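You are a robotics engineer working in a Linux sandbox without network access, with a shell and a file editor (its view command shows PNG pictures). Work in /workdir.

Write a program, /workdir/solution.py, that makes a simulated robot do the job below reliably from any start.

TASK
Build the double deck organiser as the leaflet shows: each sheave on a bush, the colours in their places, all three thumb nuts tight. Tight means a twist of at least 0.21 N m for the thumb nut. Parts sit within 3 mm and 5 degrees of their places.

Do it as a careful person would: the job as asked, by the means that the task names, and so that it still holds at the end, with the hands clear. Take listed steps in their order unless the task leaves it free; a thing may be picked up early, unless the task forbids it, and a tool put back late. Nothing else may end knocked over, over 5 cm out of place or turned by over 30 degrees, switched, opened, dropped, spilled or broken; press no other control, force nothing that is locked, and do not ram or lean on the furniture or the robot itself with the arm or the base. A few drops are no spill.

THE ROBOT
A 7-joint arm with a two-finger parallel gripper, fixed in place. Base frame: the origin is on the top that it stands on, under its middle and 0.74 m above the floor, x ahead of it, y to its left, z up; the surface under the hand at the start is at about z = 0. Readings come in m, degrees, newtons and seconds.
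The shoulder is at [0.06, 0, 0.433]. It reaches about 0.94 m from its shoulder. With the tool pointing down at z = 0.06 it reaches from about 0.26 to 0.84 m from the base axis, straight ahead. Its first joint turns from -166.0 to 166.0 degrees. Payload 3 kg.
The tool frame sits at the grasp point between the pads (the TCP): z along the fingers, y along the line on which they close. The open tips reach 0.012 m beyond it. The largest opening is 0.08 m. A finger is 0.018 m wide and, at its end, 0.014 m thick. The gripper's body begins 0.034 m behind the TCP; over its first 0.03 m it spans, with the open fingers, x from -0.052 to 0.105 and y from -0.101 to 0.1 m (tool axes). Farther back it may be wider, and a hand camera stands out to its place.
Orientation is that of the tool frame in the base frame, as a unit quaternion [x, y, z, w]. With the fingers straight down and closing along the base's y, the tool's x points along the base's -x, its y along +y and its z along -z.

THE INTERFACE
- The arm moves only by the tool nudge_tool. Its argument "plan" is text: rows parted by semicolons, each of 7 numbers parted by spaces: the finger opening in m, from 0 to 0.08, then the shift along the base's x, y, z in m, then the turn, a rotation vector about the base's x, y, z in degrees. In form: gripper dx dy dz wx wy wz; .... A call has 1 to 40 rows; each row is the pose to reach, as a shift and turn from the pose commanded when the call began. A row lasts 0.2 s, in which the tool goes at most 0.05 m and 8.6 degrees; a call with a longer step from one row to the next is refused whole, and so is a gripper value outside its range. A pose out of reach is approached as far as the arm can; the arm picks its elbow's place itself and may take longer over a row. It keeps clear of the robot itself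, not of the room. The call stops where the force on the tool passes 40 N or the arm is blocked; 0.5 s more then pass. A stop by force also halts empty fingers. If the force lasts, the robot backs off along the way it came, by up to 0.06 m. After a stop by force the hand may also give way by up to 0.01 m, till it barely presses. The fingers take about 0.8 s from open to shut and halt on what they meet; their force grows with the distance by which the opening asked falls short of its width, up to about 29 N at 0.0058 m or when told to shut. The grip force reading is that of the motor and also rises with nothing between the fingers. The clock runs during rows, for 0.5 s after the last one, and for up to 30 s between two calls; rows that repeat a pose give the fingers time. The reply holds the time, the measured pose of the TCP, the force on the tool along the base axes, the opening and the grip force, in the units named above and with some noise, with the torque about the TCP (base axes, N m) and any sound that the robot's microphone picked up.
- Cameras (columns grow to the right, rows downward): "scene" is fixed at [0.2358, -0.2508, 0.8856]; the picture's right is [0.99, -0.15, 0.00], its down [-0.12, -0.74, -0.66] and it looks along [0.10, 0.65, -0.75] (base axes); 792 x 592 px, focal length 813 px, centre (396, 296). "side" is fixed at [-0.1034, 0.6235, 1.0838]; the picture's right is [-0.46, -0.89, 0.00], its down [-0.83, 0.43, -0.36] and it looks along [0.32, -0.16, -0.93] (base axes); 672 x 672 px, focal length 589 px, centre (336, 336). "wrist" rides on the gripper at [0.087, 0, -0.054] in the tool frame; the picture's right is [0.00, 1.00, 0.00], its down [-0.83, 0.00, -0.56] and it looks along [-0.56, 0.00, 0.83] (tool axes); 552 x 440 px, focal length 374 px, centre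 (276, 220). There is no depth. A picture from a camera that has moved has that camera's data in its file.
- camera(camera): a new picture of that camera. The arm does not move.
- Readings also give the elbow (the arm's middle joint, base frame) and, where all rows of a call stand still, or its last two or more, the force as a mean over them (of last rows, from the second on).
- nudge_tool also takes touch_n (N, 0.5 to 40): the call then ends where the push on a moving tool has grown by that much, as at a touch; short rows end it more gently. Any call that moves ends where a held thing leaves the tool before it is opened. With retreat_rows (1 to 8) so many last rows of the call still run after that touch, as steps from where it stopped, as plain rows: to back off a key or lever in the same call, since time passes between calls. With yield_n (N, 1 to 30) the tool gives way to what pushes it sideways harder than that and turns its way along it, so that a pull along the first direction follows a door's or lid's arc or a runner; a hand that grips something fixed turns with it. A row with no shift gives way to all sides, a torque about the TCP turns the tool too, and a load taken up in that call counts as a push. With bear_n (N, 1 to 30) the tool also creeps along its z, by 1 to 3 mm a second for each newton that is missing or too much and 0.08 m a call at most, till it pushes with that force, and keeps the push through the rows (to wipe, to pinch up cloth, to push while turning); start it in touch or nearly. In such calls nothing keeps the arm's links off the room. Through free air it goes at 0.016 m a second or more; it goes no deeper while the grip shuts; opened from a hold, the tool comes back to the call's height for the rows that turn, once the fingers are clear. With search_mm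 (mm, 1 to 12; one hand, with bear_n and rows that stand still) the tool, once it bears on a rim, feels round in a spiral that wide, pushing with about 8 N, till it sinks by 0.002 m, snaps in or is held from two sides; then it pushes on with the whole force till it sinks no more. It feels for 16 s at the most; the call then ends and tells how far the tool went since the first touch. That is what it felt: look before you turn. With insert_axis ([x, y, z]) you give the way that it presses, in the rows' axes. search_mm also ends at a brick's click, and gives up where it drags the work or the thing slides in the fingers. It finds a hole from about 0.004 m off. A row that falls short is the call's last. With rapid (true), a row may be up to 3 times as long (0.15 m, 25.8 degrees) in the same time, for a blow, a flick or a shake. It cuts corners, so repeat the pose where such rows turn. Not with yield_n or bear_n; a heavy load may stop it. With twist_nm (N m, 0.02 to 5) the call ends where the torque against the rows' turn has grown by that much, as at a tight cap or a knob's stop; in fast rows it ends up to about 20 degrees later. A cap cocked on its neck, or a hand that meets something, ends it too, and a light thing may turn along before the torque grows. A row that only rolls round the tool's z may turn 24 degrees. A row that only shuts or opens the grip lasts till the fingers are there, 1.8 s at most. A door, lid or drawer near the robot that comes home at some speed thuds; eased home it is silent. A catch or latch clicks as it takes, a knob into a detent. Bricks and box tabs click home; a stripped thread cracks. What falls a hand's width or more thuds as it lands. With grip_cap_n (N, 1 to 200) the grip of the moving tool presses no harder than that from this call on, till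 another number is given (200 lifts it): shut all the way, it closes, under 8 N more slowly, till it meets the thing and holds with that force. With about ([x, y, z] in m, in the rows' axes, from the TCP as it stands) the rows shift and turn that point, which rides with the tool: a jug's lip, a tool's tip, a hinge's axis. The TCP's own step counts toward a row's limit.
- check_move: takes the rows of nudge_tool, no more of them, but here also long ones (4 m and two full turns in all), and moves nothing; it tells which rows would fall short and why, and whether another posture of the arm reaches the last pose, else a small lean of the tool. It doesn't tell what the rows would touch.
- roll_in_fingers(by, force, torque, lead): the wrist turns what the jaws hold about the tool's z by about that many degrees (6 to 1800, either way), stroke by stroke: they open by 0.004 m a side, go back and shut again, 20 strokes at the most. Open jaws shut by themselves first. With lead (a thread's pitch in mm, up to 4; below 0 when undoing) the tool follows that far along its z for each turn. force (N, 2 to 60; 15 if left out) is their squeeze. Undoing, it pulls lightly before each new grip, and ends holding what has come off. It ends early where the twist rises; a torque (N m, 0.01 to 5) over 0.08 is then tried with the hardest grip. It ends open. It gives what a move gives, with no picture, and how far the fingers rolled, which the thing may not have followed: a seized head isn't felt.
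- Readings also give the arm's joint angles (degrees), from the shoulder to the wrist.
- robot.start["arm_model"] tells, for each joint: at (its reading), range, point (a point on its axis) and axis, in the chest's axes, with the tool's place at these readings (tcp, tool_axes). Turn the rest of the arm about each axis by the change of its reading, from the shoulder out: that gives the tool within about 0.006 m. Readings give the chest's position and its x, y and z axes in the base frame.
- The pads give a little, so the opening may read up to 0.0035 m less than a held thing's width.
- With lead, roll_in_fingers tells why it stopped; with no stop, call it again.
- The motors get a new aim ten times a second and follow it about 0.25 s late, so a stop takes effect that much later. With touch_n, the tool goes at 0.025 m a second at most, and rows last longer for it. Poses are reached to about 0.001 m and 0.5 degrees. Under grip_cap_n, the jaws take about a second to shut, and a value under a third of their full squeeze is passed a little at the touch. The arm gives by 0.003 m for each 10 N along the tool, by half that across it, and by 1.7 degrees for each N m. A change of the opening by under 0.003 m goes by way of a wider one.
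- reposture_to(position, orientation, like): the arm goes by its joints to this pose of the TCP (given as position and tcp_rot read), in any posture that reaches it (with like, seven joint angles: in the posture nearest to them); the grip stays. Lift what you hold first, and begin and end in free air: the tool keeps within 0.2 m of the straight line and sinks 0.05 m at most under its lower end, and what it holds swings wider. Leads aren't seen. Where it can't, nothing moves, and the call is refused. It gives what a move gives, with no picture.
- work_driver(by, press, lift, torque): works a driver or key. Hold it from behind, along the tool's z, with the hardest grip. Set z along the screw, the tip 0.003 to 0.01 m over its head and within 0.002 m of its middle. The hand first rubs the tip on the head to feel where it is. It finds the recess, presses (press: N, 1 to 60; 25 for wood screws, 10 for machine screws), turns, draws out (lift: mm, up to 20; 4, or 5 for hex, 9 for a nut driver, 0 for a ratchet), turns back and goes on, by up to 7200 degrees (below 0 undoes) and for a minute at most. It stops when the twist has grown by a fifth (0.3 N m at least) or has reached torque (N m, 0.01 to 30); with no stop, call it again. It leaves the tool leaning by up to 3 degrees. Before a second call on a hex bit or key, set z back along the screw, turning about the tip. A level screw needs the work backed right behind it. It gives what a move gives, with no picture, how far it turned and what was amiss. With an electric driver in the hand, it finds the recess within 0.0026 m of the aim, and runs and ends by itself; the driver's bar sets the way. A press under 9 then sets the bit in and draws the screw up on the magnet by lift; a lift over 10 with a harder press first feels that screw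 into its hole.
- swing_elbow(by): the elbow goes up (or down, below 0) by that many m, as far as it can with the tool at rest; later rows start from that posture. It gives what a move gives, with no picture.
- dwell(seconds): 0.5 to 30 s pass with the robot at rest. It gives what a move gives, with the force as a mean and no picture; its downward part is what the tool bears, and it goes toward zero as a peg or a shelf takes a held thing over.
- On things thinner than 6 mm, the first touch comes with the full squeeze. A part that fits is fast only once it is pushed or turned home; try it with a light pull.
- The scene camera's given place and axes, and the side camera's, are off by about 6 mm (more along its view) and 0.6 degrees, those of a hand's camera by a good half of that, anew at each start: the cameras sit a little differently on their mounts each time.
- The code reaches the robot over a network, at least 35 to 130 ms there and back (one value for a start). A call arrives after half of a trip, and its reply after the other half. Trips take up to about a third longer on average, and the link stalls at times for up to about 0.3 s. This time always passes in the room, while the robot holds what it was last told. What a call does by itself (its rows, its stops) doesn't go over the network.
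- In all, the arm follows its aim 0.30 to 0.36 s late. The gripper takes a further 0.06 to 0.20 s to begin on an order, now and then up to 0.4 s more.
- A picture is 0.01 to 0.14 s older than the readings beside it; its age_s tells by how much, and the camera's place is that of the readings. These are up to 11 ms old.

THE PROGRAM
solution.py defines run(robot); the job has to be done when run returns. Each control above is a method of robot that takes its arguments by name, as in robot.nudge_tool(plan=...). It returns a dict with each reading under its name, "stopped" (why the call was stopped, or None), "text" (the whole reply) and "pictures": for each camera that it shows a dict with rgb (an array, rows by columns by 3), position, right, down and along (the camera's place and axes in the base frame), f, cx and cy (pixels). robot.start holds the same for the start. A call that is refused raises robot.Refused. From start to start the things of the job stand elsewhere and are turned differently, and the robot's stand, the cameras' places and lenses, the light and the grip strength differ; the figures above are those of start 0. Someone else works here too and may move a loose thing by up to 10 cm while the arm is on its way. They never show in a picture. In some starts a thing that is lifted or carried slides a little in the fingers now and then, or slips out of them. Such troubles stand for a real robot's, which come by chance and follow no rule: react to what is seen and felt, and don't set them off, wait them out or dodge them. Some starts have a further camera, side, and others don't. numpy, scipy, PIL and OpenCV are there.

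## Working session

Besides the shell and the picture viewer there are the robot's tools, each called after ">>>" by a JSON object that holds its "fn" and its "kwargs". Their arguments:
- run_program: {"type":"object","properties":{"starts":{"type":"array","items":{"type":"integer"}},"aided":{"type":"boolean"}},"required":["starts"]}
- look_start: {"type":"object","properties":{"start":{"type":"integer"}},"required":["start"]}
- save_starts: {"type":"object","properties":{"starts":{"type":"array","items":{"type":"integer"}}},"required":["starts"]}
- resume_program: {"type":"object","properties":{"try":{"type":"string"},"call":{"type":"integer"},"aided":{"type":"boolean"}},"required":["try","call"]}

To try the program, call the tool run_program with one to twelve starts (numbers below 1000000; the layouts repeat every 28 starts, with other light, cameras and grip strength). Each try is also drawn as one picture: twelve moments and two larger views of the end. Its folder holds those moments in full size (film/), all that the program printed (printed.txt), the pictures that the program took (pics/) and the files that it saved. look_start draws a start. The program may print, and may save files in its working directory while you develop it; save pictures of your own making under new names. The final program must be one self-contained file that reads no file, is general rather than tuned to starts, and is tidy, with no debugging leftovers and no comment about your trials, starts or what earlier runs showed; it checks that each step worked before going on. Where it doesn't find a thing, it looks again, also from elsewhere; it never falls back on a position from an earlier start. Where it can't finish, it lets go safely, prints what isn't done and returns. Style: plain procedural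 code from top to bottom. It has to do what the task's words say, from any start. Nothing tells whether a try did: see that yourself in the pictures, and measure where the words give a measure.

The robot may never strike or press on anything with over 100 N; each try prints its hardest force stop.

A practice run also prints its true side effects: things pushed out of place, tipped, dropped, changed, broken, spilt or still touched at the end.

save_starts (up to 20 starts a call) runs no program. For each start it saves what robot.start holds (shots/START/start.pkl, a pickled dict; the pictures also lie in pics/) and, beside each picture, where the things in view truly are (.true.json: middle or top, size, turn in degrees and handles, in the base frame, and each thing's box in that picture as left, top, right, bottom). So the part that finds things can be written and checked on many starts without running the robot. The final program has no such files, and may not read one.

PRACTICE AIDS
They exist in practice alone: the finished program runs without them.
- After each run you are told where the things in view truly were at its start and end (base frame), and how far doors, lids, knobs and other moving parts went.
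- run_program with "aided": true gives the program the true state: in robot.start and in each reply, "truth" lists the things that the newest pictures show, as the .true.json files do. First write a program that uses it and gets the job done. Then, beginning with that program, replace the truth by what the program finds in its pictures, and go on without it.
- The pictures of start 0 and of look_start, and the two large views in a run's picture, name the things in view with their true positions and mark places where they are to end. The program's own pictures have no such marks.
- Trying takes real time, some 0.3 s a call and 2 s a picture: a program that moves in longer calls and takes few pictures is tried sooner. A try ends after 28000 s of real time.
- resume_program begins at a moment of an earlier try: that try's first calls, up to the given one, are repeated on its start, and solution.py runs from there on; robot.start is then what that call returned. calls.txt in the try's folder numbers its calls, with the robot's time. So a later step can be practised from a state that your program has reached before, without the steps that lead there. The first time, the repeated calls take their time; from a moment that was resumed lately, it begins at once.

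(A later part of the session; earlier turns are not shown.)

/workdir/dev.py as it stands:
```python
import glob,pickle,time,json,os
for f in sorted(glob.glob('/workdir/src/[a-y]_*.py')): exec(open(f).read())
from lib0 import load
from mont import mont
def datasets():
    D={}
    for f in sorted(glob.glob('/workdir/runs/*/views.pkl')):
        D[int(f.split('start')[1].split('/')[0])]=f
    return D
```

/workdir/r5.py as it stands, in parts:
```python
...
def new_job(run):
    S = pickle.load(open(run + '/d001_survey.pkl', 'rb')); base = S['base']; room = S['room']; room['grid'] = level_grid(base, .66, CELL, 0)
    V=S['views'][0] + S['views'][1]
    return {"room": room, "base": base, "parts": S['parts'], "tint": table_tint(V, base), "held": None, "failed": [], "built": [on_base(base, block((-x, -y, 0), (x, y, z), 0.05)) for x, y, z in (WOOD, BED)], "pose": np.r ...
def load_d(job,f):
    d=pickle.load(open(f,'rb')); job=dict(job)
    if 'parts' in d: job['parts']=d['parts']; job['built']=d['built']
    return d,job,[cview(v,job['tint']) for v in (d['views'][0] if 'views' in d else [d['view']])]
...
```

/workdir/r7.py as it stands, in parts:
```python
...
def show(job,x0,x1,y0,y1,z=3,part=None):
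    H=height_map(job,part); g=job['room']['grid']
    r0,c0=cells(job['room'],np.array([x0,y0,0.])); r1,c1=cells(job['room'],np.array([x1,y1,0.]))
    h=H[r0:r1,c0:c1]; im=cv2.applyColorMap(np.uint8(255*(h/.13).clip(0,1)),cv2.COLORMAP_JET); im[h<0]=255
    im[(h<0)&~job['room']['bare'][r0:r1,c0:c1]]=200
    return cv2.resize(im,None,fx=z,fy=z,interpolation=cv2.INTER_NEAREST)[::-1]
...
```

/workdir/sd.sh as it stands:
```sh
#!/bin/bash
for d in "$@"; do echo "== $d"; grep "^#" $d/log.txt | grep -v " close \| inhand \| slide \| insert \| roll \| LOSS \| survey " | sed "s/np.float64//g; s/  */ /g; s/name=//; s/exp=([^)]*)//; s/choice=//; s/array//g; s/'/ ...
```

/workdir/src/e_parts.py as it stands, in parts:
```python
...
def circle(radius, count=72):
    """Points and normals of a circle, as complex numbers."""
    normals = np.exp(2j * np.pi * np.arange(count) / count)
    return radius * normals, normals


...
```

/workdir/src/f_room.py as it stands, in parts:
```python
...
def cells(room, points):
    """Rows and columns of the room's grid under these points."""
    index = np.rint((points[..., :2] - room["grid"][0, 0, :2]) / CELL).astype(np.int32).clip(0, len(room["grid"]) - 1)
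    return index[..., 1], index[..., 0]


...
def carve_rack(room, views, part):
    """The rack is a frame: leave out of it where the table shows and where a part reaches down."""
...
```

```bash
cd /workdir && for s in 10 17 22 24; do W=170 ./sd.sh runs/027_start$s | grep -v " grip \| feel " | tail -32; done
```

```text
#49 inspect red sheave n=3  seen=(0.2516,0.4090,0.0173 t26 s0.65 err[0 0 0] T153)
#51 setdown {(0.86), ([ 0.244, 0.263, 0.02 , 180. , 0. , 26.347])} lean=26
#52 inspect red sheave n=3  seen=(0.2357,0.2623,0.0070 t0 s0.98 err[0 0 0] T180)
#73 DROP at=[ 0.325 0.424 0.109 90. 0.162 0. ] t=777.9
#75 search middle place=[0.325 0.424 0.088] 
#76 search middle place=[0.325 0.424 0.088] (0.2489,0.4226,0.0129 t29 s0.66 err[0 0 0] T30)
#77 inspect middle n=3  seen=(0.2491,0.4223,0.0130 t29 s0.62 err[ 0 -1 0] T30)
#78 drag middle {(-1.12), ([ 0.261, 0.432, 0.031, 160. , -6. , 6. ]), o: (0.0), way: ([-0. , -0.12, 0. ])}
#79 inspect middle n=3  seen=(0.2526,0.3374,0.0030 t0 s0.99 err[0 0 0] T0)
#81 setdown {(0.35), ([-0.069, 0.383, 0.015, 40. , 0. , 0. ])} lean=0
#82 inspect middle n=3  seen=(-0.0321,0.4147,0.0030 t0 s0.93 err[0 1 0] T0)
#109 DROP at=[ 0.238 0.47 0.108 97.865 -0.011 -0.162] t=1125.1
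#111 search yellow sheave place=[0.238 0.47 0.022] (0.1396,0.4510,0.0070 t0 s0.72 err[-1 0 -3] T8)
#112 inspect yellow sheave n=3  seen=(0.1407,0.4503,0.0102 t10 s0.80 err[ 0 -1 0] T8)
#114 inspect yellow sheave n=3  seen=(0.1406,0.4502,0.0108 t8 s0.86 err[ 0 -1 1] T8)
#116 inspect yellow sheave n=3  seen=(0.1406,0.4504,0.0108 t7 s0.86 err[ 0 -1 1] T8)
#118 inspect yellow sheave n=3  seen=(0.1402,0.4507,0.0104 t9 s0.79 err[0 0 0] T8)
#120 inspect yellow sheave n=3  seen=(0.1399,0.4511,0.0102 t8 s0.80 err[0 0 0] T8)
#122 inspect yellow sheave n=3  seen=(0.1404,0.4512,0.0110 t9 s0.86 err[0 0 1] T8)
#124 inspect yellow sheave n=3  seen=(0.1403,0.4509,0.0108 t8 s0.87 err[0 0 1] T8)
#126 inspect yellow sheave n=3  seen=(0.1398,0.4508,0.0100 t0 s0.82 err[0 0 0] T8)
#128 inspect yellow sheave n=3  seen=(0.1395,0.4511,0.0102 t9 s0.79 err[-1 0 0] T8)
#130 inspect yellow sheave n=3  seen=(0.1398,0.4511,0.0104 t9 s0.81 err[0 0 0] T8)
#132 inspect yellow sheave n=3  seen=(0.1398,0.4517,0.0102 t10 s0.81 err[0 0 0] T8)
#134 inspect yellow sheave n=3  seen=(0.1380,0.4577,0.0070 t0 s0.90 err[0 0 0] T0)
#136 inspect yellow sheave n=3  seen=(0.1380,0.4574,0.0070 t0 s0.95 err[ 0 -1 0] T0)
#138 inspect yellow sheave n=3  seen=(0.1379,0.4573,0.0070 t0 s0.93 err[ 0 -1 0] T0)
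#140 inspect yellow sheave n=3  seen=(0.1383,0.4575,0.0070 t0 s0.97 err[ 0 -1 0] T0)
#142 inspect yellow sheave n=3  seen=(0.1379,0.4572,0.0070 t0 s0.94 err[ 0 -1 0] T0)
#144 inspect yellow sheave n=3  seen=(0.1380,0.4573,0.0070 t0 s0.93 err[ 0 -1 0] T0)
#146 inspect yellow sheave n=3  seen=(0.1379,0.4572,0.0070 t0 s0.93 err[ 0 -1 0] T0)
#148 inspect yellow sheave n=3  seen=(0.1380,0.4574,0.0070 t0 s0.96 err[ 0 -1 0] T0)
#115 inspect black sheave n=3  seen=(0.2606,-0.0354,0.0150 t57 s0.63 err[-114 -398 -35] T0)
#116 drag black sheave None
#117 inspect black sheave n=3  seen=(0.2585,-0.0216,0.0092 t74 s0.52 err[-116 -385 -41] T0)
#118 drag black sheave None
#119 inspect black sheave n=3  seen=(0.2585,-0.0364,0.0126 t56 s0.63 err[-116 -399 -37] T0)
#120 drag black sheave None
#121 inspect black sheave n=3  seen=(0.2645,-0.0264,0.0153 t67 s0.50 err[-111 -389 -35] T0)
#122 drag black sheave None
#123 inspect black sheave n=3  seen=(0.2576,-0.0215,0.0060 t67 s0.54 err[-117 -385 -44] T0)
#124 drag black sheave None
#125 inspect black sheave n=3  seen=(0.2563,-0.0371,0.0082 t58 s0.60 err[-119 -400 -42] T0)
#126 drag black sheave None
#127 inspect black sheave n=3  seen=(0.2604,-0.0364,0.0151 t57 s0.65 err[-115 -399 -35] T0)
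#128 drag black sheave None
#129 inspect black sheave n=3  seen=(0.2583,-0.0234,0.0063 t68 s0.52 err[-117 -386 -44] T0)
#130 drag black sheave None
#131 inspect black sheave n=3  seen=(0.2621,-0.0365,0.0175 t56 s0.64 err[-113 -399 -32] T0)
#132 drag black sheave None
#133 inspect black sheave n=3  seen=(0.2576,-0.0213,0.0059 t69 s0.51 err[-117 -384 -44] T0)
#134 drag black sheave None
#135 inspect black sheave n=3  seen=(0.2614,-0.0366,0.0165 t56 s0.66 err[-114 -400 -33] T0)
#136 drag black sheave None
#137 inspect black sheave n=3  seen=(0.2578,-0.0219,0.0058 t69 s0.54 err[-117 -385 -44] T0)
#138 drag black sheave None
#139 inspect black sheave n=3  seen=(0.2629,-0.0339,0.0191 t56 s0.61 err[-112 -397 -31] T0)
#140 drag black sheave None
#141 inspect black sheave n=3  seen=(0.2610,-0.0286,0.0250 t90 s0.41 err[-114 -392 -25] T0)
#142 drag black sheave None
#143 inspect black sheave n=3  seen=(0.2601,-0.0263,0.0250 t90 s0.42 err[-115 -389 -25] T0)
#144 drag black sheave None
#145 inspect black sheave n=3  seen=(0.2598,-0.0238,0.0250 t90 s0.42 err[-115 -387 -25] T0)
#146 drag black sheave None
#144 search green sheave place=[0.175 0.025 0.008] 
#145 search green sheave place=[0.175 0.025 0.008] 
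#146 search green sheave place=[-0.025 0.225 0.008] 
#147 search green sheave place=[-0.025 0.225 0.008] 
#148 search green sheave place=[-0.025 0.625 0.008] 
#149 search green sheave place=[-0.025 0.625 0.008] 
#150 search green sheave place=[0.375 0.425 0.088] 
#151 search green sheave place=[0.375 0.425 0.088] 
#152 search green sheave place=[0.375 0.425 0.088] 
#153 search green sheave place=[0.375 0.425 0.088] 
#154 search green sheave place=[0.375 0.225 0.008] 
#155 search green sheave place=[0.375 0.225 0.008] 
#156 search green sheave place=[0.375 0.625 0.023] 
#157 search green sheave place=[0.375 0.625 0.023] 
#158 search green sheave place=[0.175 0.425 0.028] 
#159 search green sheave place=[0.175 0.425 0.028] 
#160 search green sheave place=[0.575 0.225 0.008] 
#161 search green sheave place=[0.575 0.225 0.008] 
#162 search green sheave place=[0.175 0.225 0.008] 
#163 search green sheave place=[0.175 0.225 0.008] 
#164 search green sheave place=[0.175 0.625 0.008] 
#165 search green sheave place=[0.175 0.625 0.008] 
#166 search green sheave place=[0.375 0.025 0.008] 
#167 search green sheave place=[0.375 0.025 0.008] 
#168 search green sheave place=[-0.025 0.425 0.008] 
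#169 search green sheave place=[-0.025 0.425 0.008] 
#170 search green sheave place=[0.175 0.025 0.008] 
#171 search green sheave place=[0.175 0.025 0.008] 
#172 search green sheave place=[-0.025 0.225 0.008] 
#173 search green sheave place=[-0.025 0.225 0.008] 
#174 search green sheave place=[-0.025 0.625 0.008] 
#175 search green sheave place=[-0.025 0.625 0.008] 
#121 search black sheave place=[0.377 0.327 0.024] 
#122 search black sheave place=[0.377 0.327 0.024] (0.3714,0.3257,0.0346 t63 s0.47 err[ -4 -38 -15] T0)
#123 inspect black sheave n=3  seen=-
#124 inspect black sheave n=3  seen=(0.3703,0.3259,0.0339 t57 s0.42 err[ -5 -38 -16] T0)
#126 inspect black sheave n=3  seen=-
#127 search black sheave place=[0.37 0.326 0.024] 
#128 search black sheave place=[0.37 0.326 0.024] (0.4963,0.4781,0.0664 t46 s0.45 err[121 114 16] T0)
#129 inspect black sheave n=3  seen=-
#130 inspect black sheave n=3  seen=-
#131 inspect black sheave n=3  seen=-
#132 search black sheave place=[0.37 0.326 0.024] 
#133 search black sheave place=[0.37 0.326 0.024] (0.2705,0.3364,0.0250 t90 s0.50 err[-104 -28 -25] T0)
#134 inspect black sheave n=3  seen=(0.2649,0.3307,0.0259 t59 s0.40 err[-110 -33 -24] T0)
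#136 inspect black sheave n=3  seen=-
#137 search black sheave place=[0.265 0.331 0.028] 
#138 search black sheave place=[0.265 0.331 0.028] (0.3638,0.3362,0.0482 t89 s0.46 err[-11 -28 -2] T0)
#139 inspect black sheave n=3  seen=(0.3764,0.3288,0.0505 t58 s0.42 err[ 1 -35 0] T0)
#141 inspect black sheave n=3  seen=-
#142 search black sheave place=[0.376 0.329 0.051] 
#143 search black sheave place=[0.376 0.329 0.051] (0.3780,0.3327,0.0477 t63 s0.44 err[ 3 -31 -2] T0)
#144 inspect black sheave n=3  seen=(0.3741,0.3303,0.0504 t59 s0.41 err[ -1 -34 0] T0)
#146 inspect black sheave n=3  seen=-
#147 search black sheave place=[0.374 0.33 0.051] 
#148 search black sheave place=[0.374 0.33 0.051] (0.3703,0.3243,0.0364 t58 s0.47 err[ -5 -40 -14] T0)
#149 inspect black sheave n=3  seen=-
#150 inspect black sheave n=3  seen=(0.3739,0.3299,0.0510 t60 s0.43 err[ -1 -34 1] T0)
#152 inspect black sheave n=3  seen=-
#153 search black sheave place=[0.374 0.33 0.051] 
#154 search black sheave place=[0.374 0.33 0.051] (0.3703,0.3248,0.0358 t58 s0.46 err[ -5 -39 -14] T0)
#155 inspect black sheave n=3  seen=-
#156 inspect black sheave n=3  seen=(0.3773,0.3249,0.0381 t57 s0.46 err[ 2 -39 -12] T0)
#158 inspect black sheave n=3  seen=-
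```

```bash
cd /workdir && grep "^#" runs/027_start10/log.txt | sed -n '109,150p' | grep -v inspect | cut -c1-200; echo; grep -n "#113 grip" -A12 runs/027_start10/log.txt | cut -c1-200; echo; grep -n "#135 " -A12 runs/027_start10/log.txt | cut -c1-200
```

```text
#109 DROP at=[ 0.238  0.47   0.108 97.865 -0.011 -0.162] t=1125.1
#110 LOSS name=yellow sheave pose=[ 0.238  0.47   0.108 97.865 -0.011 -0.162]
#111 search name=yellow sheave place=[0.238 0.47  0.022] (0.1396,0.4510,0.0070 t0 s0.72 err[-1  0 -3] T8)
#113 grip name=yellow sheave cost=4.9 width=0.05 opening=0.062 square=False pose=[  0.1407   0.4503   0.0162 186.2427  -0.       0.    ]
#115 grip name=yellow sheave cost=6.2 width=0.05 opening=0.062 square=False pose=[  0.1354   0.4503   0.0168 181.7059   2.1755  12.    ]
#117 grip name=yellow sheave cost=4.9 width=0.05 opening=0.062 square=False pose=[ 0.1406  0.4505  0.0168  7.6744 -1.2471  0.    ]
#119 grip name=yellow sheave cost=5.1 width=0.05 opening=0.062 square=False pose=[  0.1389   0.4506   0.0163   5.7093  -0.81   -12.    ]
#121 grip name=yellow sheave cost=4.8 width=0.05 opening=0.062 square=False pose=[  0.1411   0.4512   0.0165 185.9613   0.     -12.    ]
#123 grip name=yellow sheave cost=6.2 width=0.05 opening=0.062 square=False pose=[  0.1379   0.4511   0.0178 184.7375   1.5987  25.    ]
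#125 grip name=yellow sheave cost=6.8 width=0.05 opening=0.062 square=False pose=[  0.1369   0.4509   0.0182 183.9651   2.1635  35.    ]
#127 grip name=yellow sheave cost=4.1 width=0.05 opening=0.062 square=True pose=[ 0.1358  0.4514  0.018  -7.8417 -0.      0.    ]
#129 grip name=yellow sheave cost=5.7 width=0.05 opening=0.062 square=False pose=[  0.137    0.451    0.0171   5.0303  -0.7816 -25.    ]
#131 grip name=yellow sheave cost=5.0 width=0.05 opening=0.062 square=False pose=[ 0.141   0.4512  0.0163  5.4631  0.     12.    ]
#133 grip name=yellow sheave cost=6.8 width=0.05 opening=0.08 square=False pose=[  0.1379   0.4634   0.0164 189.6219  -0.8499   0.    ]
#135 grip name=yellow sheave cost=1.5 width=0.05 opening=0.062 square=True pose=[  0.138    0.4577   0.015  204.8818  -0.       0.    ]
#137 grip name=yellow sheave cost=1.5 width=0.05 opening=0.062 square=True pose=[ 0.138   0.4574  0.015  26.3878 -0.      0.    ]
#139 grip name=yellow sheave cost=2.9 width=0.05 opening=0.062 square=True pose=[  0.1379   0.4573   0.015  219.2954  -0.       0.    ]
#141 grip name=yellow sheave cost=4.1 width=0.05 opening=0.062 square=True pose=[ 0.1354  0.4547  0.015  43.6743 -0.      0.    ]
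#143 grip name=yellow sheave cost=3.2 width=0.05 opening=0.062 square=True pose=[  0.1339   0.4578   0.015  172.2385  -0.       0.    ]
#145 grip name=yellow sheave cost=5.4 width=0.05 opening=0.062 square=True pose=[ 0.138   0.4573  0.015  27.9711 -0.      0.    ]
#147 grip name=yellow sheave cost=4.1 width=0.05 opening=0.062 square=False pose=[  0.1367   0.4568   0.0166 197.8869  -0.      12.    ]
#149 grip name=yellow sheave cost=4.1 width=0.05 opening=0.062 square=False pose=[  0.1369   0.4569   0.0166  26.2526   0.     -12.    ]

468:#113 grip name=yellow sheave cost=4.9 width=0.05 opening=0.062 square=False pose=[  0.1407   0.4503   0.0162 186.2427  -0.       0.    ]
469-  581 nudge 5 {'touch_n': 6.0} t1163/1589 [0.1401, 0.4519, 0.0378] F[-0.6, -0.9, 0.4] o0.062 j3 24 j7 -56 el 0.60  
470-  582 nudge 7 {'touch_n': 4.0} t1165/1591 [0.1403, 0.4513, 0.0262] F[0.2, -1.3, 1.6] o0.0617 j3 23 j7 -55 el 0.59 stopped in row 6: TOUCH 
471-  583 nudge 6  t1167/1592 [0.1419, 0.4495, 0.0987] F[0.2, -0.6, 0.1] o0.062 j3 32 j7 -64 el 0.65  
472-  584 nudge 2  t1168/1593 [0.142, 0.4483, 0.1193] F[-1.1, 0.2, -0.8] o0.062 j3 36 j7 -67 el 0.66  
473-  586 nudge 2  t1170/1594 [0.1753, 0.4512, 0.1273] F[0.1, 0.7, 0.8] o0.062 j3 37 j7 -68 el 0.66  
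474-  589 nudge 12  t1174/1598 [0.1584, 0.4825, 0.1282] F[0.5, -0.5, -0.7] o0.062 j3 46 j7 -121 el 0.64  
475-  592 nudge 6  t1176/1601 [0.1231, 0.422, 0.0931] F[0.2, 0.1, 0.2] o0.062 j3 38 j7 -43 el 0.65  
476-#114 inspect name=yellow sheave n=3 exp=(0.1407,0.4503,0.0102 t10 s0.80 err[ 0 -1  0] T8) seen=(0.1406,0.4502,0.0108 t8 s0.86 err[ 0 -1  1] T8)
477-  594 check  row 4, 5 (row 4: joint 5, 6 at its end (1 is at the shoulder); short by 0.003 m and 20.0 degrees; another posture of the arm reaches the last pose)
478-  595 check  row 6, 7, 8, 9 (row 6: joint 5, 6 at its end (1 is at the shoulder); short by 0.001 m and 73.0 degrees; another posture of the arm reaches the last pose)
479-  596 check  row 9 (row 9: joint 5, 6 at its end (1 is at the shoulder); short by 0.012 m and 1.0 degrees; another posture of the arm reaches the last pose)
480-  597 check  row 5, 6, 7 (row 5: joint 5, 6 at its end (1 is at the shoulder); short by 0.002 m and 28.0 degrees; another posture of the arm reaches the last pose)

609:#135 grip name=yellow sheave cost=1.5 width=0.05 opening=0.062 square=True pose=[  0.138    0.4577   0.015  204.8818  -0.       0.    ]
610-  777 nudge 5 {'touch_n': 6.0} t1504/1931 [0.1372, 0.457, 0.0356] F[-0.1, -0.3, 0.3] o0.0621 j3 26 j7 -74 el 0.59  
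611-  778 nudge 7 {'touch_n': 4.0} t1506/1932 [0.1382, 0.4576, 0.0259] F[-0.7, 0.6, 1.1] o0.062 j3 25 j7 -73 el 0.59 stopped in row 6: TOUCH 
612-  779 nudge 6  t1508/1933 [0.1392, 0.4576, 0.0998] F[0.0, -0.6, -0.9] o0.0619 j3 35 j7 -82 el 0.64  
613-  780 nudge 2  t1509/1933 [0.1387, 0.4586, 0.1198] F[0.0, 0.1, 0.2] o0.0619 j3 38 j7 -84 el 0.66  
614-  782 nudge 2  t1511/1934 [0.1686, 0.4743, 0.1252] F[-0.3, -0.6, 0.0] o0.0619 j3 40 j7 -95 el 0.65  
615-  785 nudge 12  t1514/1937 [0.1663, 0.4406, 0.1239] F[0.2, -0.9, -0.5] o0.0619 j3 30 j7 -40 el 0.68  
616-  788 nudge 13  t1518/1940 [0.1372, 0.4227, 0.1236] F[-0.3, 0.6, -0.4] o0.0619 j3 18 j7 15 el 0.69  
617-#136 inspect name=yellow sheave n=3 exp=(0.1380,0.4577,0.0070 t0 s0.90 err[0 0 0] T0) seen=(0.1380,0.4574,0.0070 t0 s0.95 err[ 0 -1  0] T0)
618-  791 nudge 13  t1527/1949 [0.1386, 0.4573, 0.1002] F[0.3, 0.3, -0.2] o0.0619 j3 6 j7 65 el 0.67  
619-#137 grip name=yellow sheave cost=1.5 width=0.05 opening=0.062 square=True pose=[ 0.138   0.4574  0.015  26.3878 -0.      0.    ]
620-  792 nudge 5 {'touch_n': 6.0} t1530/1950 [0.1361, 0.457, 0.0352] F[-0.1, -0.7, 0.7] o0.0619 j3 2 j7 66 el 0.62  
621-  793 nudge 7 {'touch_n': 4.0} t1532/1951 [0.1377, 0.4576, 0.026] F[0.8, 1.3, 0.7] o0.0619 j3 2 j7 66 el 0.61 stopped in row 6: TOUCH 
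```

```bash
cd /workdir && W=170 ./sd.sh runs/027_start17 | grep -n "black" | head -24;  W=170 ./sd.sh runs/027_start17 | grep DROP; echo; W=170 ./sd.sh runs/027_start22 | grep -v "search.*\] $" | sed -n '8,60p'; grep -n "force on the tool passed\|40 N" runs/027_start22/log.txt | cut -c1-220
```

```text
41:#95 grip black sheave cost=2.0 o=0.062 square=True pose=[ 0.2753 0.1789 0.015 80. -0. 0. ]
43:#100 search black sheave place=[0.374 0.364 0.088] 
44:#101 search black sheave place=[0.374 0.364 0.088] 
45:#102 search black sheave place=[0.374 0.364 0.088] 
46:#103 search black sheave place=[0.374 0.364 0.088] (0.3657,0.4402,0.0630 t44 s0.37 err[-9 77 13] T0)
47:#104 inspect black sheave n=3  seen=-
48:#105 inspect black sheave n=3  seen=-
49:#106 search black sheave place=[0.374 0.164 0.008] 
50:#107 search black sheave place=[0.374 0.164 0.008] (0.2645,-0.0185,0.0194 t38 s0.59 err[-110 -382 -31] T0)
51:#108 inspect black sheave n=3  seen=(0.2564,-0.0214,0.0089 t64 s0.53 err[-119 -384 -41] T0)
52:#109 drag black sheave None
53:#110 inspect black sheave n=0  seen=-
54:#111 search black sheave place=[ 0.256 -0.021 0.008] 
55:#112 search black sheave place=[ 0.256 -0.021 0.008] (0.2556,-0.0563,0.0046 t61 s0.59 err[-119 -419 -45] T0)
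56:#113 inspect black sheave n=3  seen=(0.2567,-0.0380,0.0078 t62 s0.49 err[-118 -401 -42] T0)
57:#114 drag black sheave None
58:#115 inspect black sheave n=3  seen=(0.2606,-0.0354,0.0150 t57 s0.63 err[-114 -398 -35] T0)
59:#116 drag black sheave None
60:#117 inspect black sheave n=3  seen=(0.2585,-0.0216,0.0092 t74 s0.52 err[-116 -385 -41] T0)
61:#118 drag black sheave None
62:#119 inspect black sheave n=3  seen=(0.2585,-0.0364,0.0126 t56 s0.63 err[-116 -399 -37] T0)
63:#120 drag black sheave None
64:#121 inspect black sheave n=3  seen=(0.2645,-0.0264,0.0153 t67 s0.50 err[-111 -389 -35] T0)
65:#122 drag black sheave None
#30 DROP at=[ 0.186 0.514 0.107 89.919 0. 0. ] t=330.3
#73 DROP at=[ 0.203 0.611 0.101 89.919 0.324 0. ] t=620.7
#98 DROP at=[ 0.374 0.364 0.099 89.676 -0. 0.162] t=777.2

#20 search bush place=[0.25 0.562 0.008] (0.2038,0.6034,0.0075 t0 s0.80 err[ 0 -1 -1] T0)
#21 inspect bush n=3  seen=(0.2039,0.6035,0.0075 t0 s0.95 err[ 0 0 -1] T0)
#22 grip bush cost=1.4 o=0.032 square=True pose=[ 0.2039 0.6035 0.015 71.7418 -0. 0. ]
#26 feel bush excess=0.2 force=[-0.2, 0.7, 0.6] touched=True
#28 grip red sheave cost=1.3 o=0.062 square=True pose=[ 0.0817 0.4183 0.015 90. -0. 0. ]
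#32 feel red sheave excess=0.3 force=[0.0, -0.5, 1.1] touched=True
#34 grip white sheave cost=2.0 o=0.062 square=True pose=[ 0.47 0.1332 0.015 75. -0. 0. ]
#38 feel white sheave excess=0.4 force=[0.6, -0.4, 1.2] touched=True
#40 grip green sheave cost=1.3 o=0.062 square=True pose=[ 0.4141 0.246 0.015 55. -0. 0. ]
#43 DROP at=[ 0.375 0.364 0.098 90.081 0.081 -0.243] t=350.6
#52 search green sheave place=[0.375 0.564 0.008] (0.3811,0.3640,0.0535 t58 s0.37 err[ 6 1 24] T0)
#53 inspect green sheave n=3  seen=-
#54 inspect green sheave n=3  seen=-
#55 inspect green sheave n=3  seen=-
#79 search green sheave place=[0.175 0.425 0.028] (0.3661,0.3543,0.0448 t0 s0.50 err[-9 -9 16] T0)
#80 inspect green sheave n=3  seen=-
#136 search green sheave place=[0.175 0.225 0.008] (0.3585,0.3484,0.0400 t83 s0.37 err[-16 -15 11] T0)
#137 inspect green sheave n=3  seen=-
221:  300 nudge 30  t586/1111 [0.5963, 0.3348, 0.3133] F[-3.2, -1.6, -1.4] o0.0799 j3 16 j7 -164 el 0.70 stopped in row 21: the force on the tool passed its limit at 44 N (the readings are from after the stop); the comma
291:  422 nudge 18  t1038/1847 [0.5937, 0.1007, 0.2649] F[-0.7, 0.2, 0.2] o0.0799 j3 -97 j7 -47 el 0.58 stopped in row 18: the force on the tool passed its limit at 53 N (the readings are from after the stop); the comman
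380:  560 nudge 19  t1566/2434 [0.6025, 0.1102, 0.3011] F[0.3, -0.1, -1.0] o0.0799 j3 -7 j7 -98 el 0.73 stopped in row 18: the force on the tool passed its limit at 40 N (the readings are from after the stop); the comman
466:  695 nudge 19  t2063/2922 [0.6023, 0.1115, 0.299] F[-1.9, -0.9, 2.2] o0.0799 j3 -2 j7 -98 el 0.73 stopped in row 18: the force on the tool passed its limit at 40 N (the readings are from after the stop); the command
558:  841 nudge 19  t2580/3417 [0.6018, 0.1082, 0.3015] F[-0.9, 0.7, 0.0] o0.0799 j3 -5 j7 -97 el 0.73 stopped in row 19: the force on the tool passed its limit at 40 N (the readings are from after the stop); the command
```

```bash
cd /workdir && cat r5.py r8.py
```

```text
from conv import *
import sys
def new_job(run):
    S = pickle.load(open(run + '/d001_survey.pkl', 'rb')); base = S['base']; room = S['room']; room['grid'] = level_grid(base, .66, CELL, 0)
    V=S['views'][0] + S['views'][1]
    return {"room": room, "base": base, "parts": S['parts'], "tint": table_tint(V, base), "held": None, "failed": [], "built": [on_base(base, block((-x, -y, 0), (x, y, z), 0.05)) for x, y, z in (WOOD, BED)], "pose": np.r_[base[:2], 0.2, bearing(base), 0, 0], "reading": {"opening": 0.08}}
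def load_d(job,f):
    d=pickle.load(open(f,'rb')); job=dict(job)
    if 'parts' in d: job['parts']=d['parts']; job['built']=d['built']
    return d,job,[cview(v,job['tint']) for v in (d['views'][0] if 'views' in d else [d['view']])]
def crops(V,at,size=90,zoom=2):
    out=[]
    for v in V:
        u=project(v,at); out.append(cv2.resize(cv2.getRectSubPix(v['rgb'],(2*size,2*size),tuple(map(float,u))),None,fx=zoom,fy=zoom))
    return np.hstack(out)
def tl(p): return round(float(np.degrees(np.arccos(p['axes'][2,2].clip(-1,1)))))
if __name__=='__main__':
    job0=new_job('runs/021_start4'); rows=[]
    for n in (53,69,71):
        d,job,V=load_d(job0,f'runs/021_start4/d{n:03d}_inspect.pkl'); part=d['part']
        rows.append(crops(V,part['at'],70))
        spots = part["at"] + np.mgrid[-3:4, -3:4, -3:4].reshape(3, -1).T * 0.004
        W=[without_hidden(job["room"], solid_heights(job), without_long_edges(v, part["kind"], part["at"]), part["at"][2]) for v in V]
        F=find_poses(W, part["name"], spots, 12000, 0, 3.0)
        print(n,[np.round(v['eye'],2) for v in V],[(np.round(p['at'],3).tolist(),tl(p),round(p['score'],2),has_its_colour(W,p),tone_of(W,p)) for p in (F[0],F[5],F[13])])
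    cv2.imwrite('v/a.png',np.vstack(rows)[...,::-1])
from r5 import *
def draw_part(img,v,p,col):
    if p['kind']=='plate':
        pts=plate_outline()[0]; P=np.column_stack([pts.real,pts.imag,np.zeros(len(pts))])
    else: P=body(dict(p,at=np.zeros(3),axes=np.eye(3)))
    for u in project(v,p['at']+P@p['axes'].T): cv2.circle(img,(int(u[0]),int(u[1])),1,col,-1)
if __name__=='__main__':
    job0=new_job('runs/025_start0'); rows=[]
    for f in ('d053_search','d054_inspect'):
        d,job,V=load_d(job0,f'runs/025_start0/{f}.pkl'); ims=[]
        for v in V:
            im=v['rgb'].copy()
            for p in (d.get('found') or [d['seen']])[:1]: draw_part(im,v,p,(255,0,0))
            ims.append(im)
        rows.append(np.hstack(ims))
    cv2.imwrite('v/a.png',np.vstack(rows)[...,::-1])
    print([ {k:v for k,v in t.items() if k in('name','centre','tilt','yaw','size')} for t in d['truth'] if 'plate' in t['name']])
```

```bash
cd /workdir && cat > r13.py <<'E'
from r8 import *
job0=new_job('runs/027_start10')
d,job,V=load_d(job0,'runs/027_start10/d136_inspect.pkl')
a=np.hstack([v['rgb'] for v in V])
job0=new_job('runs/027_start22')
d,job,V=load_d(job0,'runs/027_start22/d045_search.pkl')
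b=np.hstack([v['rgb'] for v in V])
job0=new_job('runs/027_start17')
d,job,V=load_d(job0,'runs/027_start17/d100_search.pkl')
c=np.hstack([v['rgb'] for v in V])
cv2.imwrite('v/a.png',np.vstack([a,b,c])[...,::-1])
E
python3 r13.py; sed -n '205,225p;283,293p' runs/027_start22/log.txt | cut -c1-170; ls runs/027_start22 | head -20; ls runs/027_start22/film
```

```text
  269 nudge 12  t514/924 [0.4371, 0.3312, 0.1702] F[0.4, 0.4, -0.4] o0.0799 j3 12 j7 -102 el 0.70  
#53 inspect name=green sheave n=3 exp=(0.3811,0.3640,0.0535 t58 s0.37 err[ 6  1 24] T0) seen=-
  272 nudge 2  t519/943 [0.4267, 0.3325, 0.1441] F[0.4, -0.2, -0.7] o0.0799 j3 9 j7 -100 el 0.69  
  275 nudge 12  t522/946 [0.4252, 0.3815, 0.1426] F[0.6, -0.2, -0.1] o0.0799 j3 21 j7 -146 el 0.67  
  278 nudge 6  t525/950 [0.3549, 0.34, 0.1072] F[-0.4, -0.3, -1.1] o0.0799 j3 41 j7 -50 el 0.65  
#54 inspect name=green sheave n=3 exp=(0.3851,0.3570,0.0264 t66 s0.37 err[10 -6 -3] T0) seen=-
  281 nudge 6  t531/964 [0.4254, 0.3907, 0.1582] F[0.4, 0.3, 0.3] o0.0799 j3 50 j7 -128 el 0.63  
  284 nudge 12  t535/967 [0.4258, 0.3321, 0.1588] F[-0.4, -0.9, -0.7] o0.0799 j3 41 j7 -77 el 0.67  
  287 nudge 12  t538/971 [0.3758, 0.3049, 0.1592] F[-0.2, 0.3, 0.0] o0.0799 j3 32 j7 -22 el 0.71  
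#55 inspect name=green sheave n=3 exp=(0.3757,0.3618,0.0421 t34 s0.34 err[ 1 -1 13] T0) seen=-
  290 nudge 12  t546/991 [0.1758, 0.3208, 0.2467] F[0.0, 0.4, -0.1] o0.0799 j3 53 j7 -23 el 0.75  
  293 nudge 13  t549/994 [0.2892, 0.2979, 0.2662] F[0.0, -0.1, -0.2] o0.0799 j3 25 j7 -104 el 0.76  
  296 nudge 12  t552/998 [0.2896, 0.4284, 0.2662] F[-0.2, 0.3, 0.3] o0.0799 j3 27 j7 -145 el 0.74  
#56 search name=green sheave place=[0.175 0.364 0.028] 
#57 search name=green sheave place=[0.175 0.364 0.028] 
  299 nudge 2  t582/1109 [0.2883, 0.4299, 0.2966] F[0.1, 0.7, 0.0] o0.0799 j3 28 j7 -147 el 0.75  
  300 nudge 30  t586/1111 [0.5963, 0.3348, 0.3133] F[-3.2, -1.6, -1.4] o0.0799 j3 16 j7 -164 el 0.70 stopped in row 21: the force on the tool passed its limit at 44 N (th
  302 nudge 18  t591/1114 [0.2669, 0.2559, 0.2673] F[0.5, -0.2, 0.5] o0.0799 j3 24 j7 -185 el 0.76  
  305 nudge 9  t594/1117 [0.349, 0.165, 0.3254] F[1.4, 0.1, -0.3] o0.0799 j3 20 j7 -161 el 0.75  
  308 nudge 22  t601/1122 [0.1821, 0.1884, 0.2301] F[-0.2, -0.1, 0.1] o0.0799 j3 -65 j7 15 el 0.73  
#58 search name=green sheave place=[0.175 0.164 0.008] 
  407 nudge 12  t992/1785 [0.3014, 0.3913, 0.2665] F[0.1, -0.7, 0.3] o0.0799 j3 -92 j7 -65 el 0.64  
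#78 search name=green sheave place=[0.175 0.425 0.028] 
#79 search name=green sheave place=[0.175 0.425 0.028] (0.3661,0.3543,0.0448 t0 s0.50 err[-9 -9 16] T0)
  410 nudge 9  t1020/1829 [0.4082, 0.3109, 0.1606] F[-0.4, -0.5, -0.2] o0.0799 j3 -113 j7 -46 el 0.61  
  413 nudge 12  t1024/1832 [0.3513, 0.2968, 0.1615] F[0.4, -0.4, -0.2] o0.0799 j3 -114 j7 20 el 0.65  
  416 nudge 12  t1027/1835 [0.3079, 0.3397, 0.1614] F[-0.2, 0.3, -0.9] o0.0799 j3 -114 j7 88 el 0.65  
#80 inspect name=green sheave n=3 exp=(0.3661,0.3543,0.0448 t0 s0.50 err[-9 -9 16] T0) seen=-
  419 nudge 12  t1034/1844 [0.4495, 0.1906, 0.2669] F[0.2, -0.1, -0.6] o0.0799 j3 -89 j7 51 el 0.67  
  422 nudge 18  t1038/1847 [0.5937, 0.1007, 0.2649] F[-0.7, 0.2, 0.2] o0.0799 j3 -97 j7 -47 el 0.58 stopped in row 18: the force on the tool passed its limit at 53 N (the
#81 search name=green sheave place=[0.575 0.225 0.008] 
#82 search name=green sheave place=[0.575 0.225 0.008] 
calls.txt
d001_survey.pkl
d002_close.pkl
d004_inhand.pkl
d005_slide.pkl
d008_close.pkl
d010_inhand.pkl
d011_slide.pkl
d015_close.pkl
d017_inhand.pkl
d020_search.pkl
d021_inspect.pkl
d023_inhand.pkl
d024_slide.pkl
d027_close.pkl
d029_inhand.pkl
d030_slide.pkl
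d033_close.pkl
d035_inhand.pkl
d036_slide.pkl
00_0s.png
01_55s.png
02_124s.png
03_197s.png
04_327s.png
05_629s.png
06_905s.png
07_1286s.png
08_1613s.png
09_1988s.png
10_2353s.png
11_2875s.png
```

View /workdir/v/a.png

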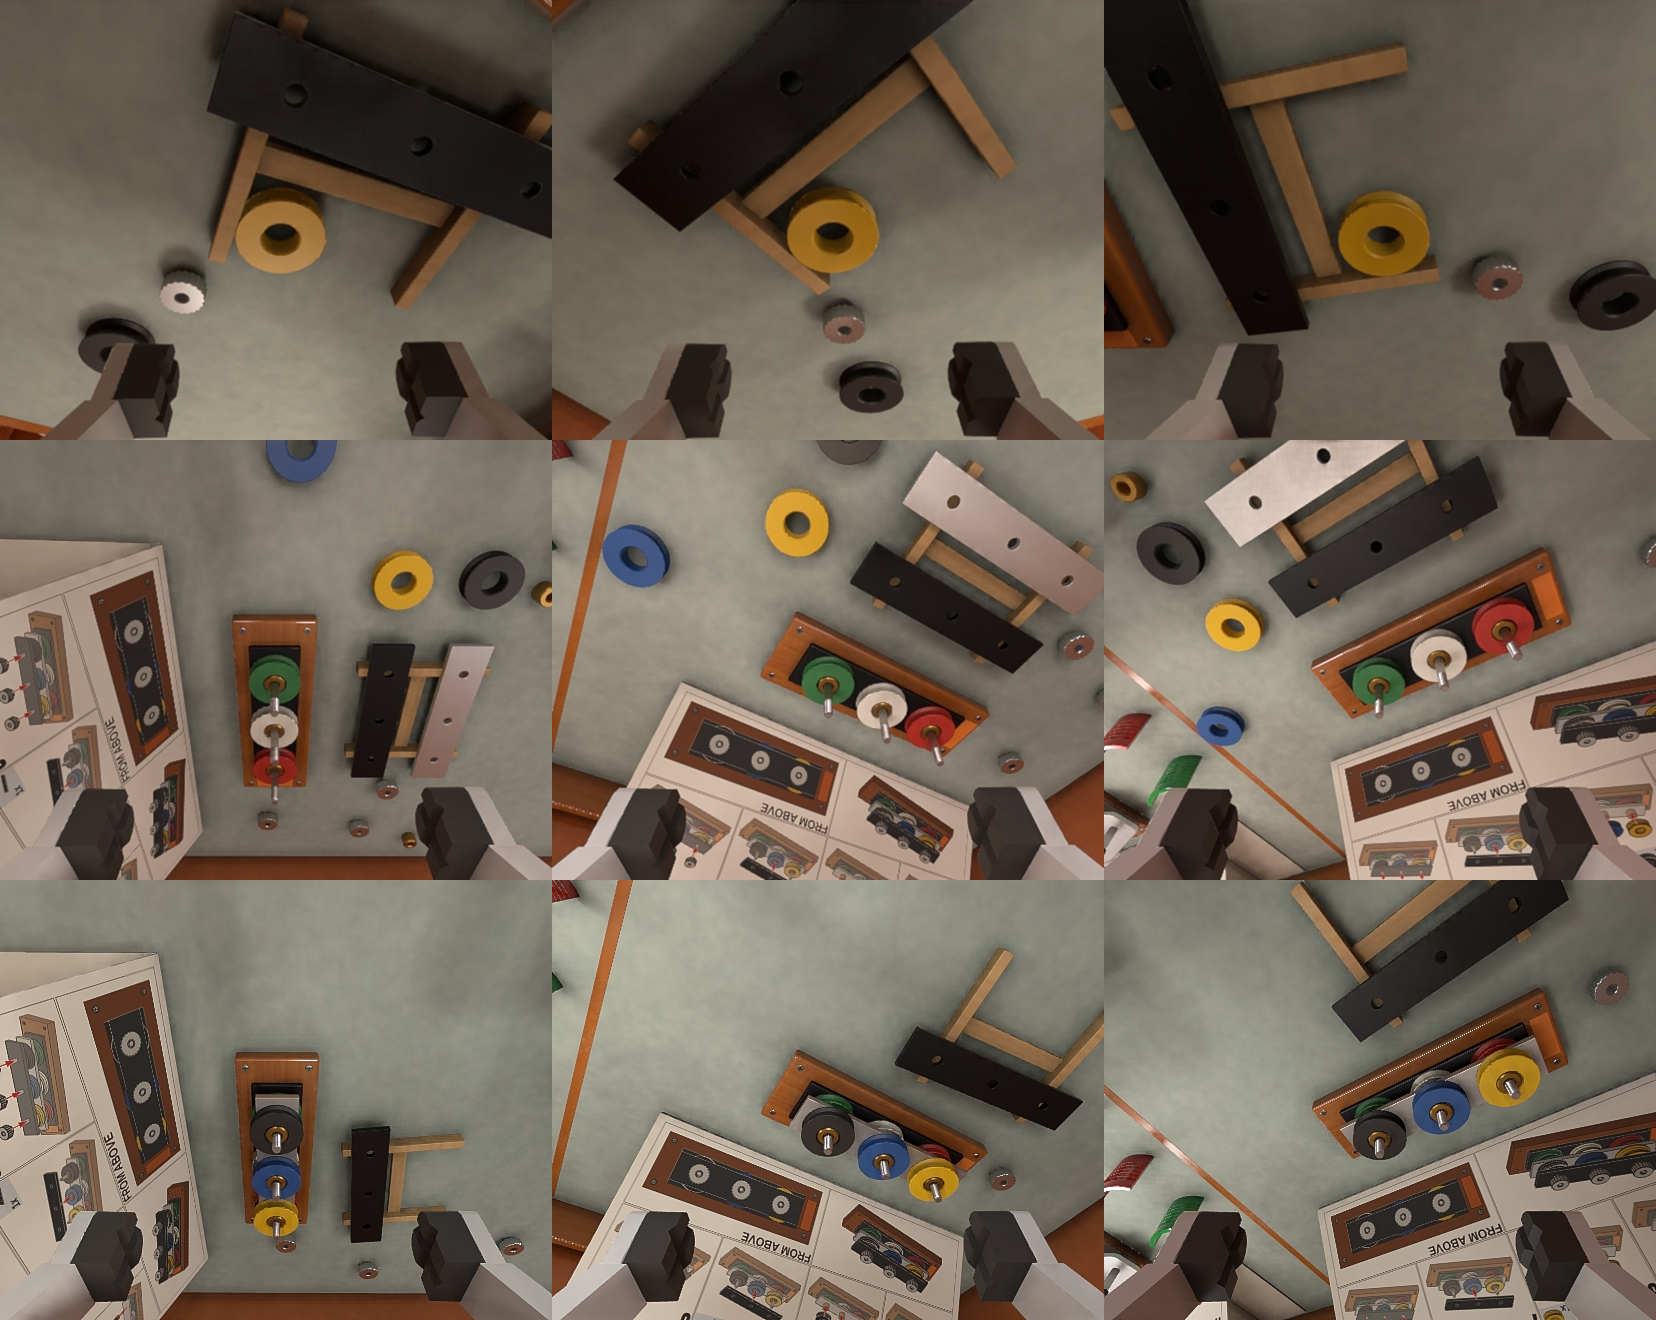

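```bash
cd /workdir && cat r7.py | head -30; python3 - <<'E'
import cv2,numpy as np
ims=[cv2.imread(f'runs/027_start22/film/{n}.png') for n in ('05_629s','07_1286s')]
print(ims[0].shape)
cv2.imwrite('v/a.png',np.hstack(ims))
E
cat > r14.py <<'E'
from r8 import *
job=new_job('runs/027_start22')
H=job['room']['fixed']
im=cv2.applyColorMap(np.uint8((H.clip(0,0.35)/0.35*255)),cv2.COLORMAP_JET); im[H<0]=255*job['room']['bare'][H<0][:,None]
for p in ([0.5963,0.3348,0],[0.5937,0.1007,0],[0.6025,.1102,0],[0,0,0],[0.26,-0.03,0]):
    r,c=cells(job['room'],np.array(p)); cv2.circle(im,(int(c),int(r)),4,(255,0,255),-1)
cv2.imwrite('v/b.png',im[::-1])
print(job['base'])
E
python3 r14.py; ls shots/22 shots/22/pics 2>/dev/null
```

```text
from r5 import *
def show(job,x0,x1,y0,y1,z=3,part=None):
    H=height_map(job,part); g=job['room']['grid']
    r0,c0=cells(job['room'],np.array([x0,y0,0.])); r1,c1=cells(job['room'],np.array([x1,y1,0.]))
    h=H[r0:r1,c0:c1]; im=cv2.applyColorMap(np.uint8(255*(h/.13).clip(0,1)),cv2.COLORMAP_JET); im[h<0]=255
    im[(h<0)&~job['room']['bare'][r0:r1,c0:c1]]=200
    return cv2.resize(im,None,fx=z,fy=z,interpolation=cv2.INTER_NEAREST)[::-1]
if __name__=='__main__':
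    a=show(new_job('runs/021_start4'),0,.5,-.1,.4,2); b=show(new_job('runs/021_start2'),0,.5,-.1,.4,2)
    cv2.imwrite('v/a.png',np.hstack([a,b[:len(a)]]) if len(a)<=len(b) else np.hstack([a[:len(b)],b]))
(400, 640, 3)
[ 0.375  0.425 90.025]
shots/22:
pics
start.pkl

shots/22/pics:
000_scene.json
000_scene.png
000_scene.true.json
000_side.json
000_side.png
000_side.true.json
000_wrist.json
000_wrist.png
000_wrist.true.json
```

View /workdir/v/a.png

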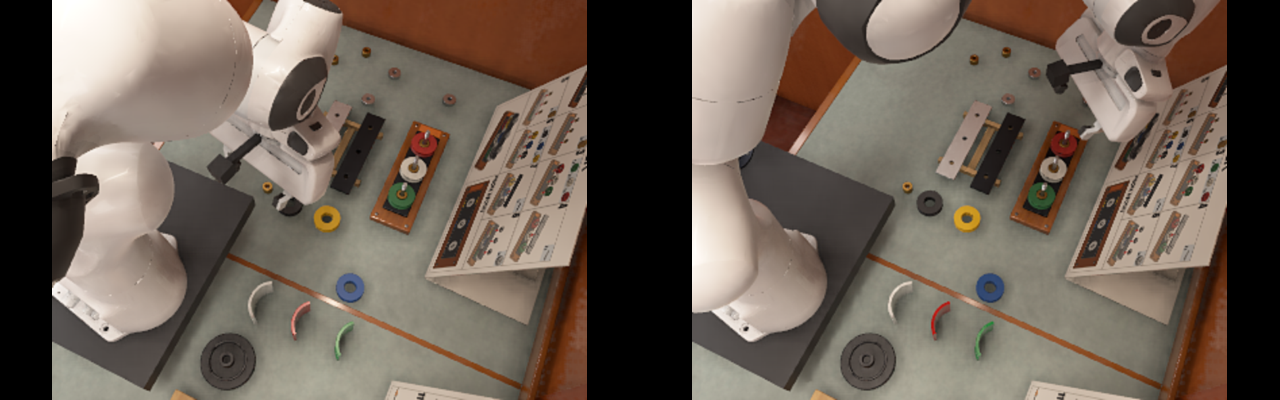

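View /workdir/v/b.png

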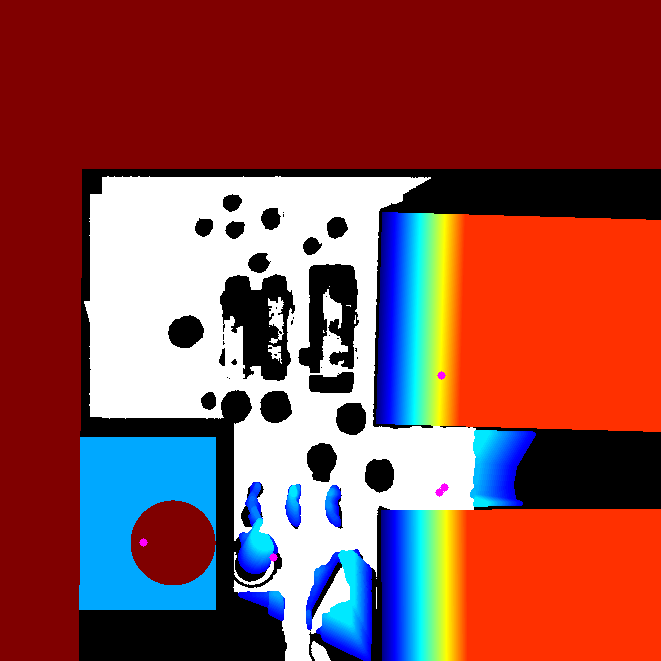

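```bash
cd /workdir && cat conv.py; cat > r15.py <<'E'
from r8 import *
from r7 import show
job0=new_job('runs/027_start10'); ims=[show(job0,0.05,0.35,0.3,0.6,3)]
import glob
for f in sorted(glob.glob('runs/027_start10/d*_inspect.pkl'))[:9]:
    d,job,V=load_d(job0,f)
    if d['seen']:
        carve_rack(job0['room'],V,d['seen']); print(f,d['name'])
        ims.append(show(job,0.05,0.35,0.3,0.6,3))
ims=[ims[i] for i in (0,1,3,4,6,len(ims)-1)]
cv2.imwrite('v/a.png',np.vstack([np.hstack(ims[:3]),np.hstack(ims[3:6])]))
d,job,V=load_d(job0,'runs/027_start10/d136_inspect.pkl')
cv2.imwrite('v/b.png',np.hstack([np.where(v['table'][...,None],v['rgb']//2+np.uint8([0,100,0]),v['rgb']) for v in V])[...,::-1])
E
python3 r15.py
```

```text
from dev import *
np.set_printoptions(suppress=True, precision=3, linewidth=200)
def trace(*a, **k): pass
import dev; dev.trace = trace
KEY = {"bush": "axle bush", "nut": "thumb nut"}
def cpart(p):
    if "axes" in p: return p
    k = p["kind"]
    if p["lying"]: return dict(new_part(p["name"], p["at"] + WIDTH[k] / 2 * UP, frames(turn_z(p["yaw"])[:, 0], UP), p.get("score", 0)))
    return dict(new_part(p["name"], p["at"] + HEIGHT[k] / 2 * UP, turn_z(p["yaw"]), p.get("score", 0)), sure=True)
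def cview(v, t):
    v = dict(v, edges=picture_edges(v["rgb"])); return dict(v, table=bare_table(v, t), telling=v["free"])
_J = {}
def old_job(run):
    if run not in _J:
        _J.clear()
        S = pickle.load(open(run + '/d001_survey.pkl', 'rb')); base = S['base']
        room = S['room']; room['grid'] = level_grid(base, .66, CELL, 0)
        parts = [cpart(p) for p in S.get('found', S.get('parts'))]
        room["fixed"][room["beyond"] > WALL_GAP] = 9.0
        room["rack"] = heights_of(room, [rack_under(p) for p in parts if p["at"][2] > RACK_TOP])
        room["studs"] = heights_of(room, [on_base(base, drum(0.004, 0.0, STUD_TOP, 0.004) + [s, 0, 0]) for s in STUDS])
        _J[run] = {"room": room, "base": base, "parts": parts, "tint": table_tint(S['views'][0] + S['views'][1], base), "held": None,
                   "built": [on_base(base, block((-x, -y, 0), (x, y, z), 0.05)) for x, y, z in (WOOD, BED)],
                   "pose": np.r_[base[:2], 0.2, bearing(base), 0, 0], "reading": {"opening": 0.08}}
    j = dict(_J[run]); j["room"] = dict(j["room"], rack=j["room"]["rack"].copy()); return j
def true_of(truth, name, at):
    T = [t for t in truth if t["name"] == KEY.get(name, name)]
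    return min(T, key=lambda t: np.linalg.norm(t["centre"] - at)) if T else None
runs/027_start10/d016_inspect.pkl bush
runs/027_start10/d018_inspect.pkl bush
runs/027_start10/d021_inspect.pkl bush
runs/027_start10/d024_inspect.pkl bush
runs/027_start10/d036_inspect.pkl bush
runs/027_start10/d049_inspect.pkl red sheave
runs/027_start10/d052_inspect.pkl red sheave
runs/027_start10/d077_inspect.pkl middle plate
```

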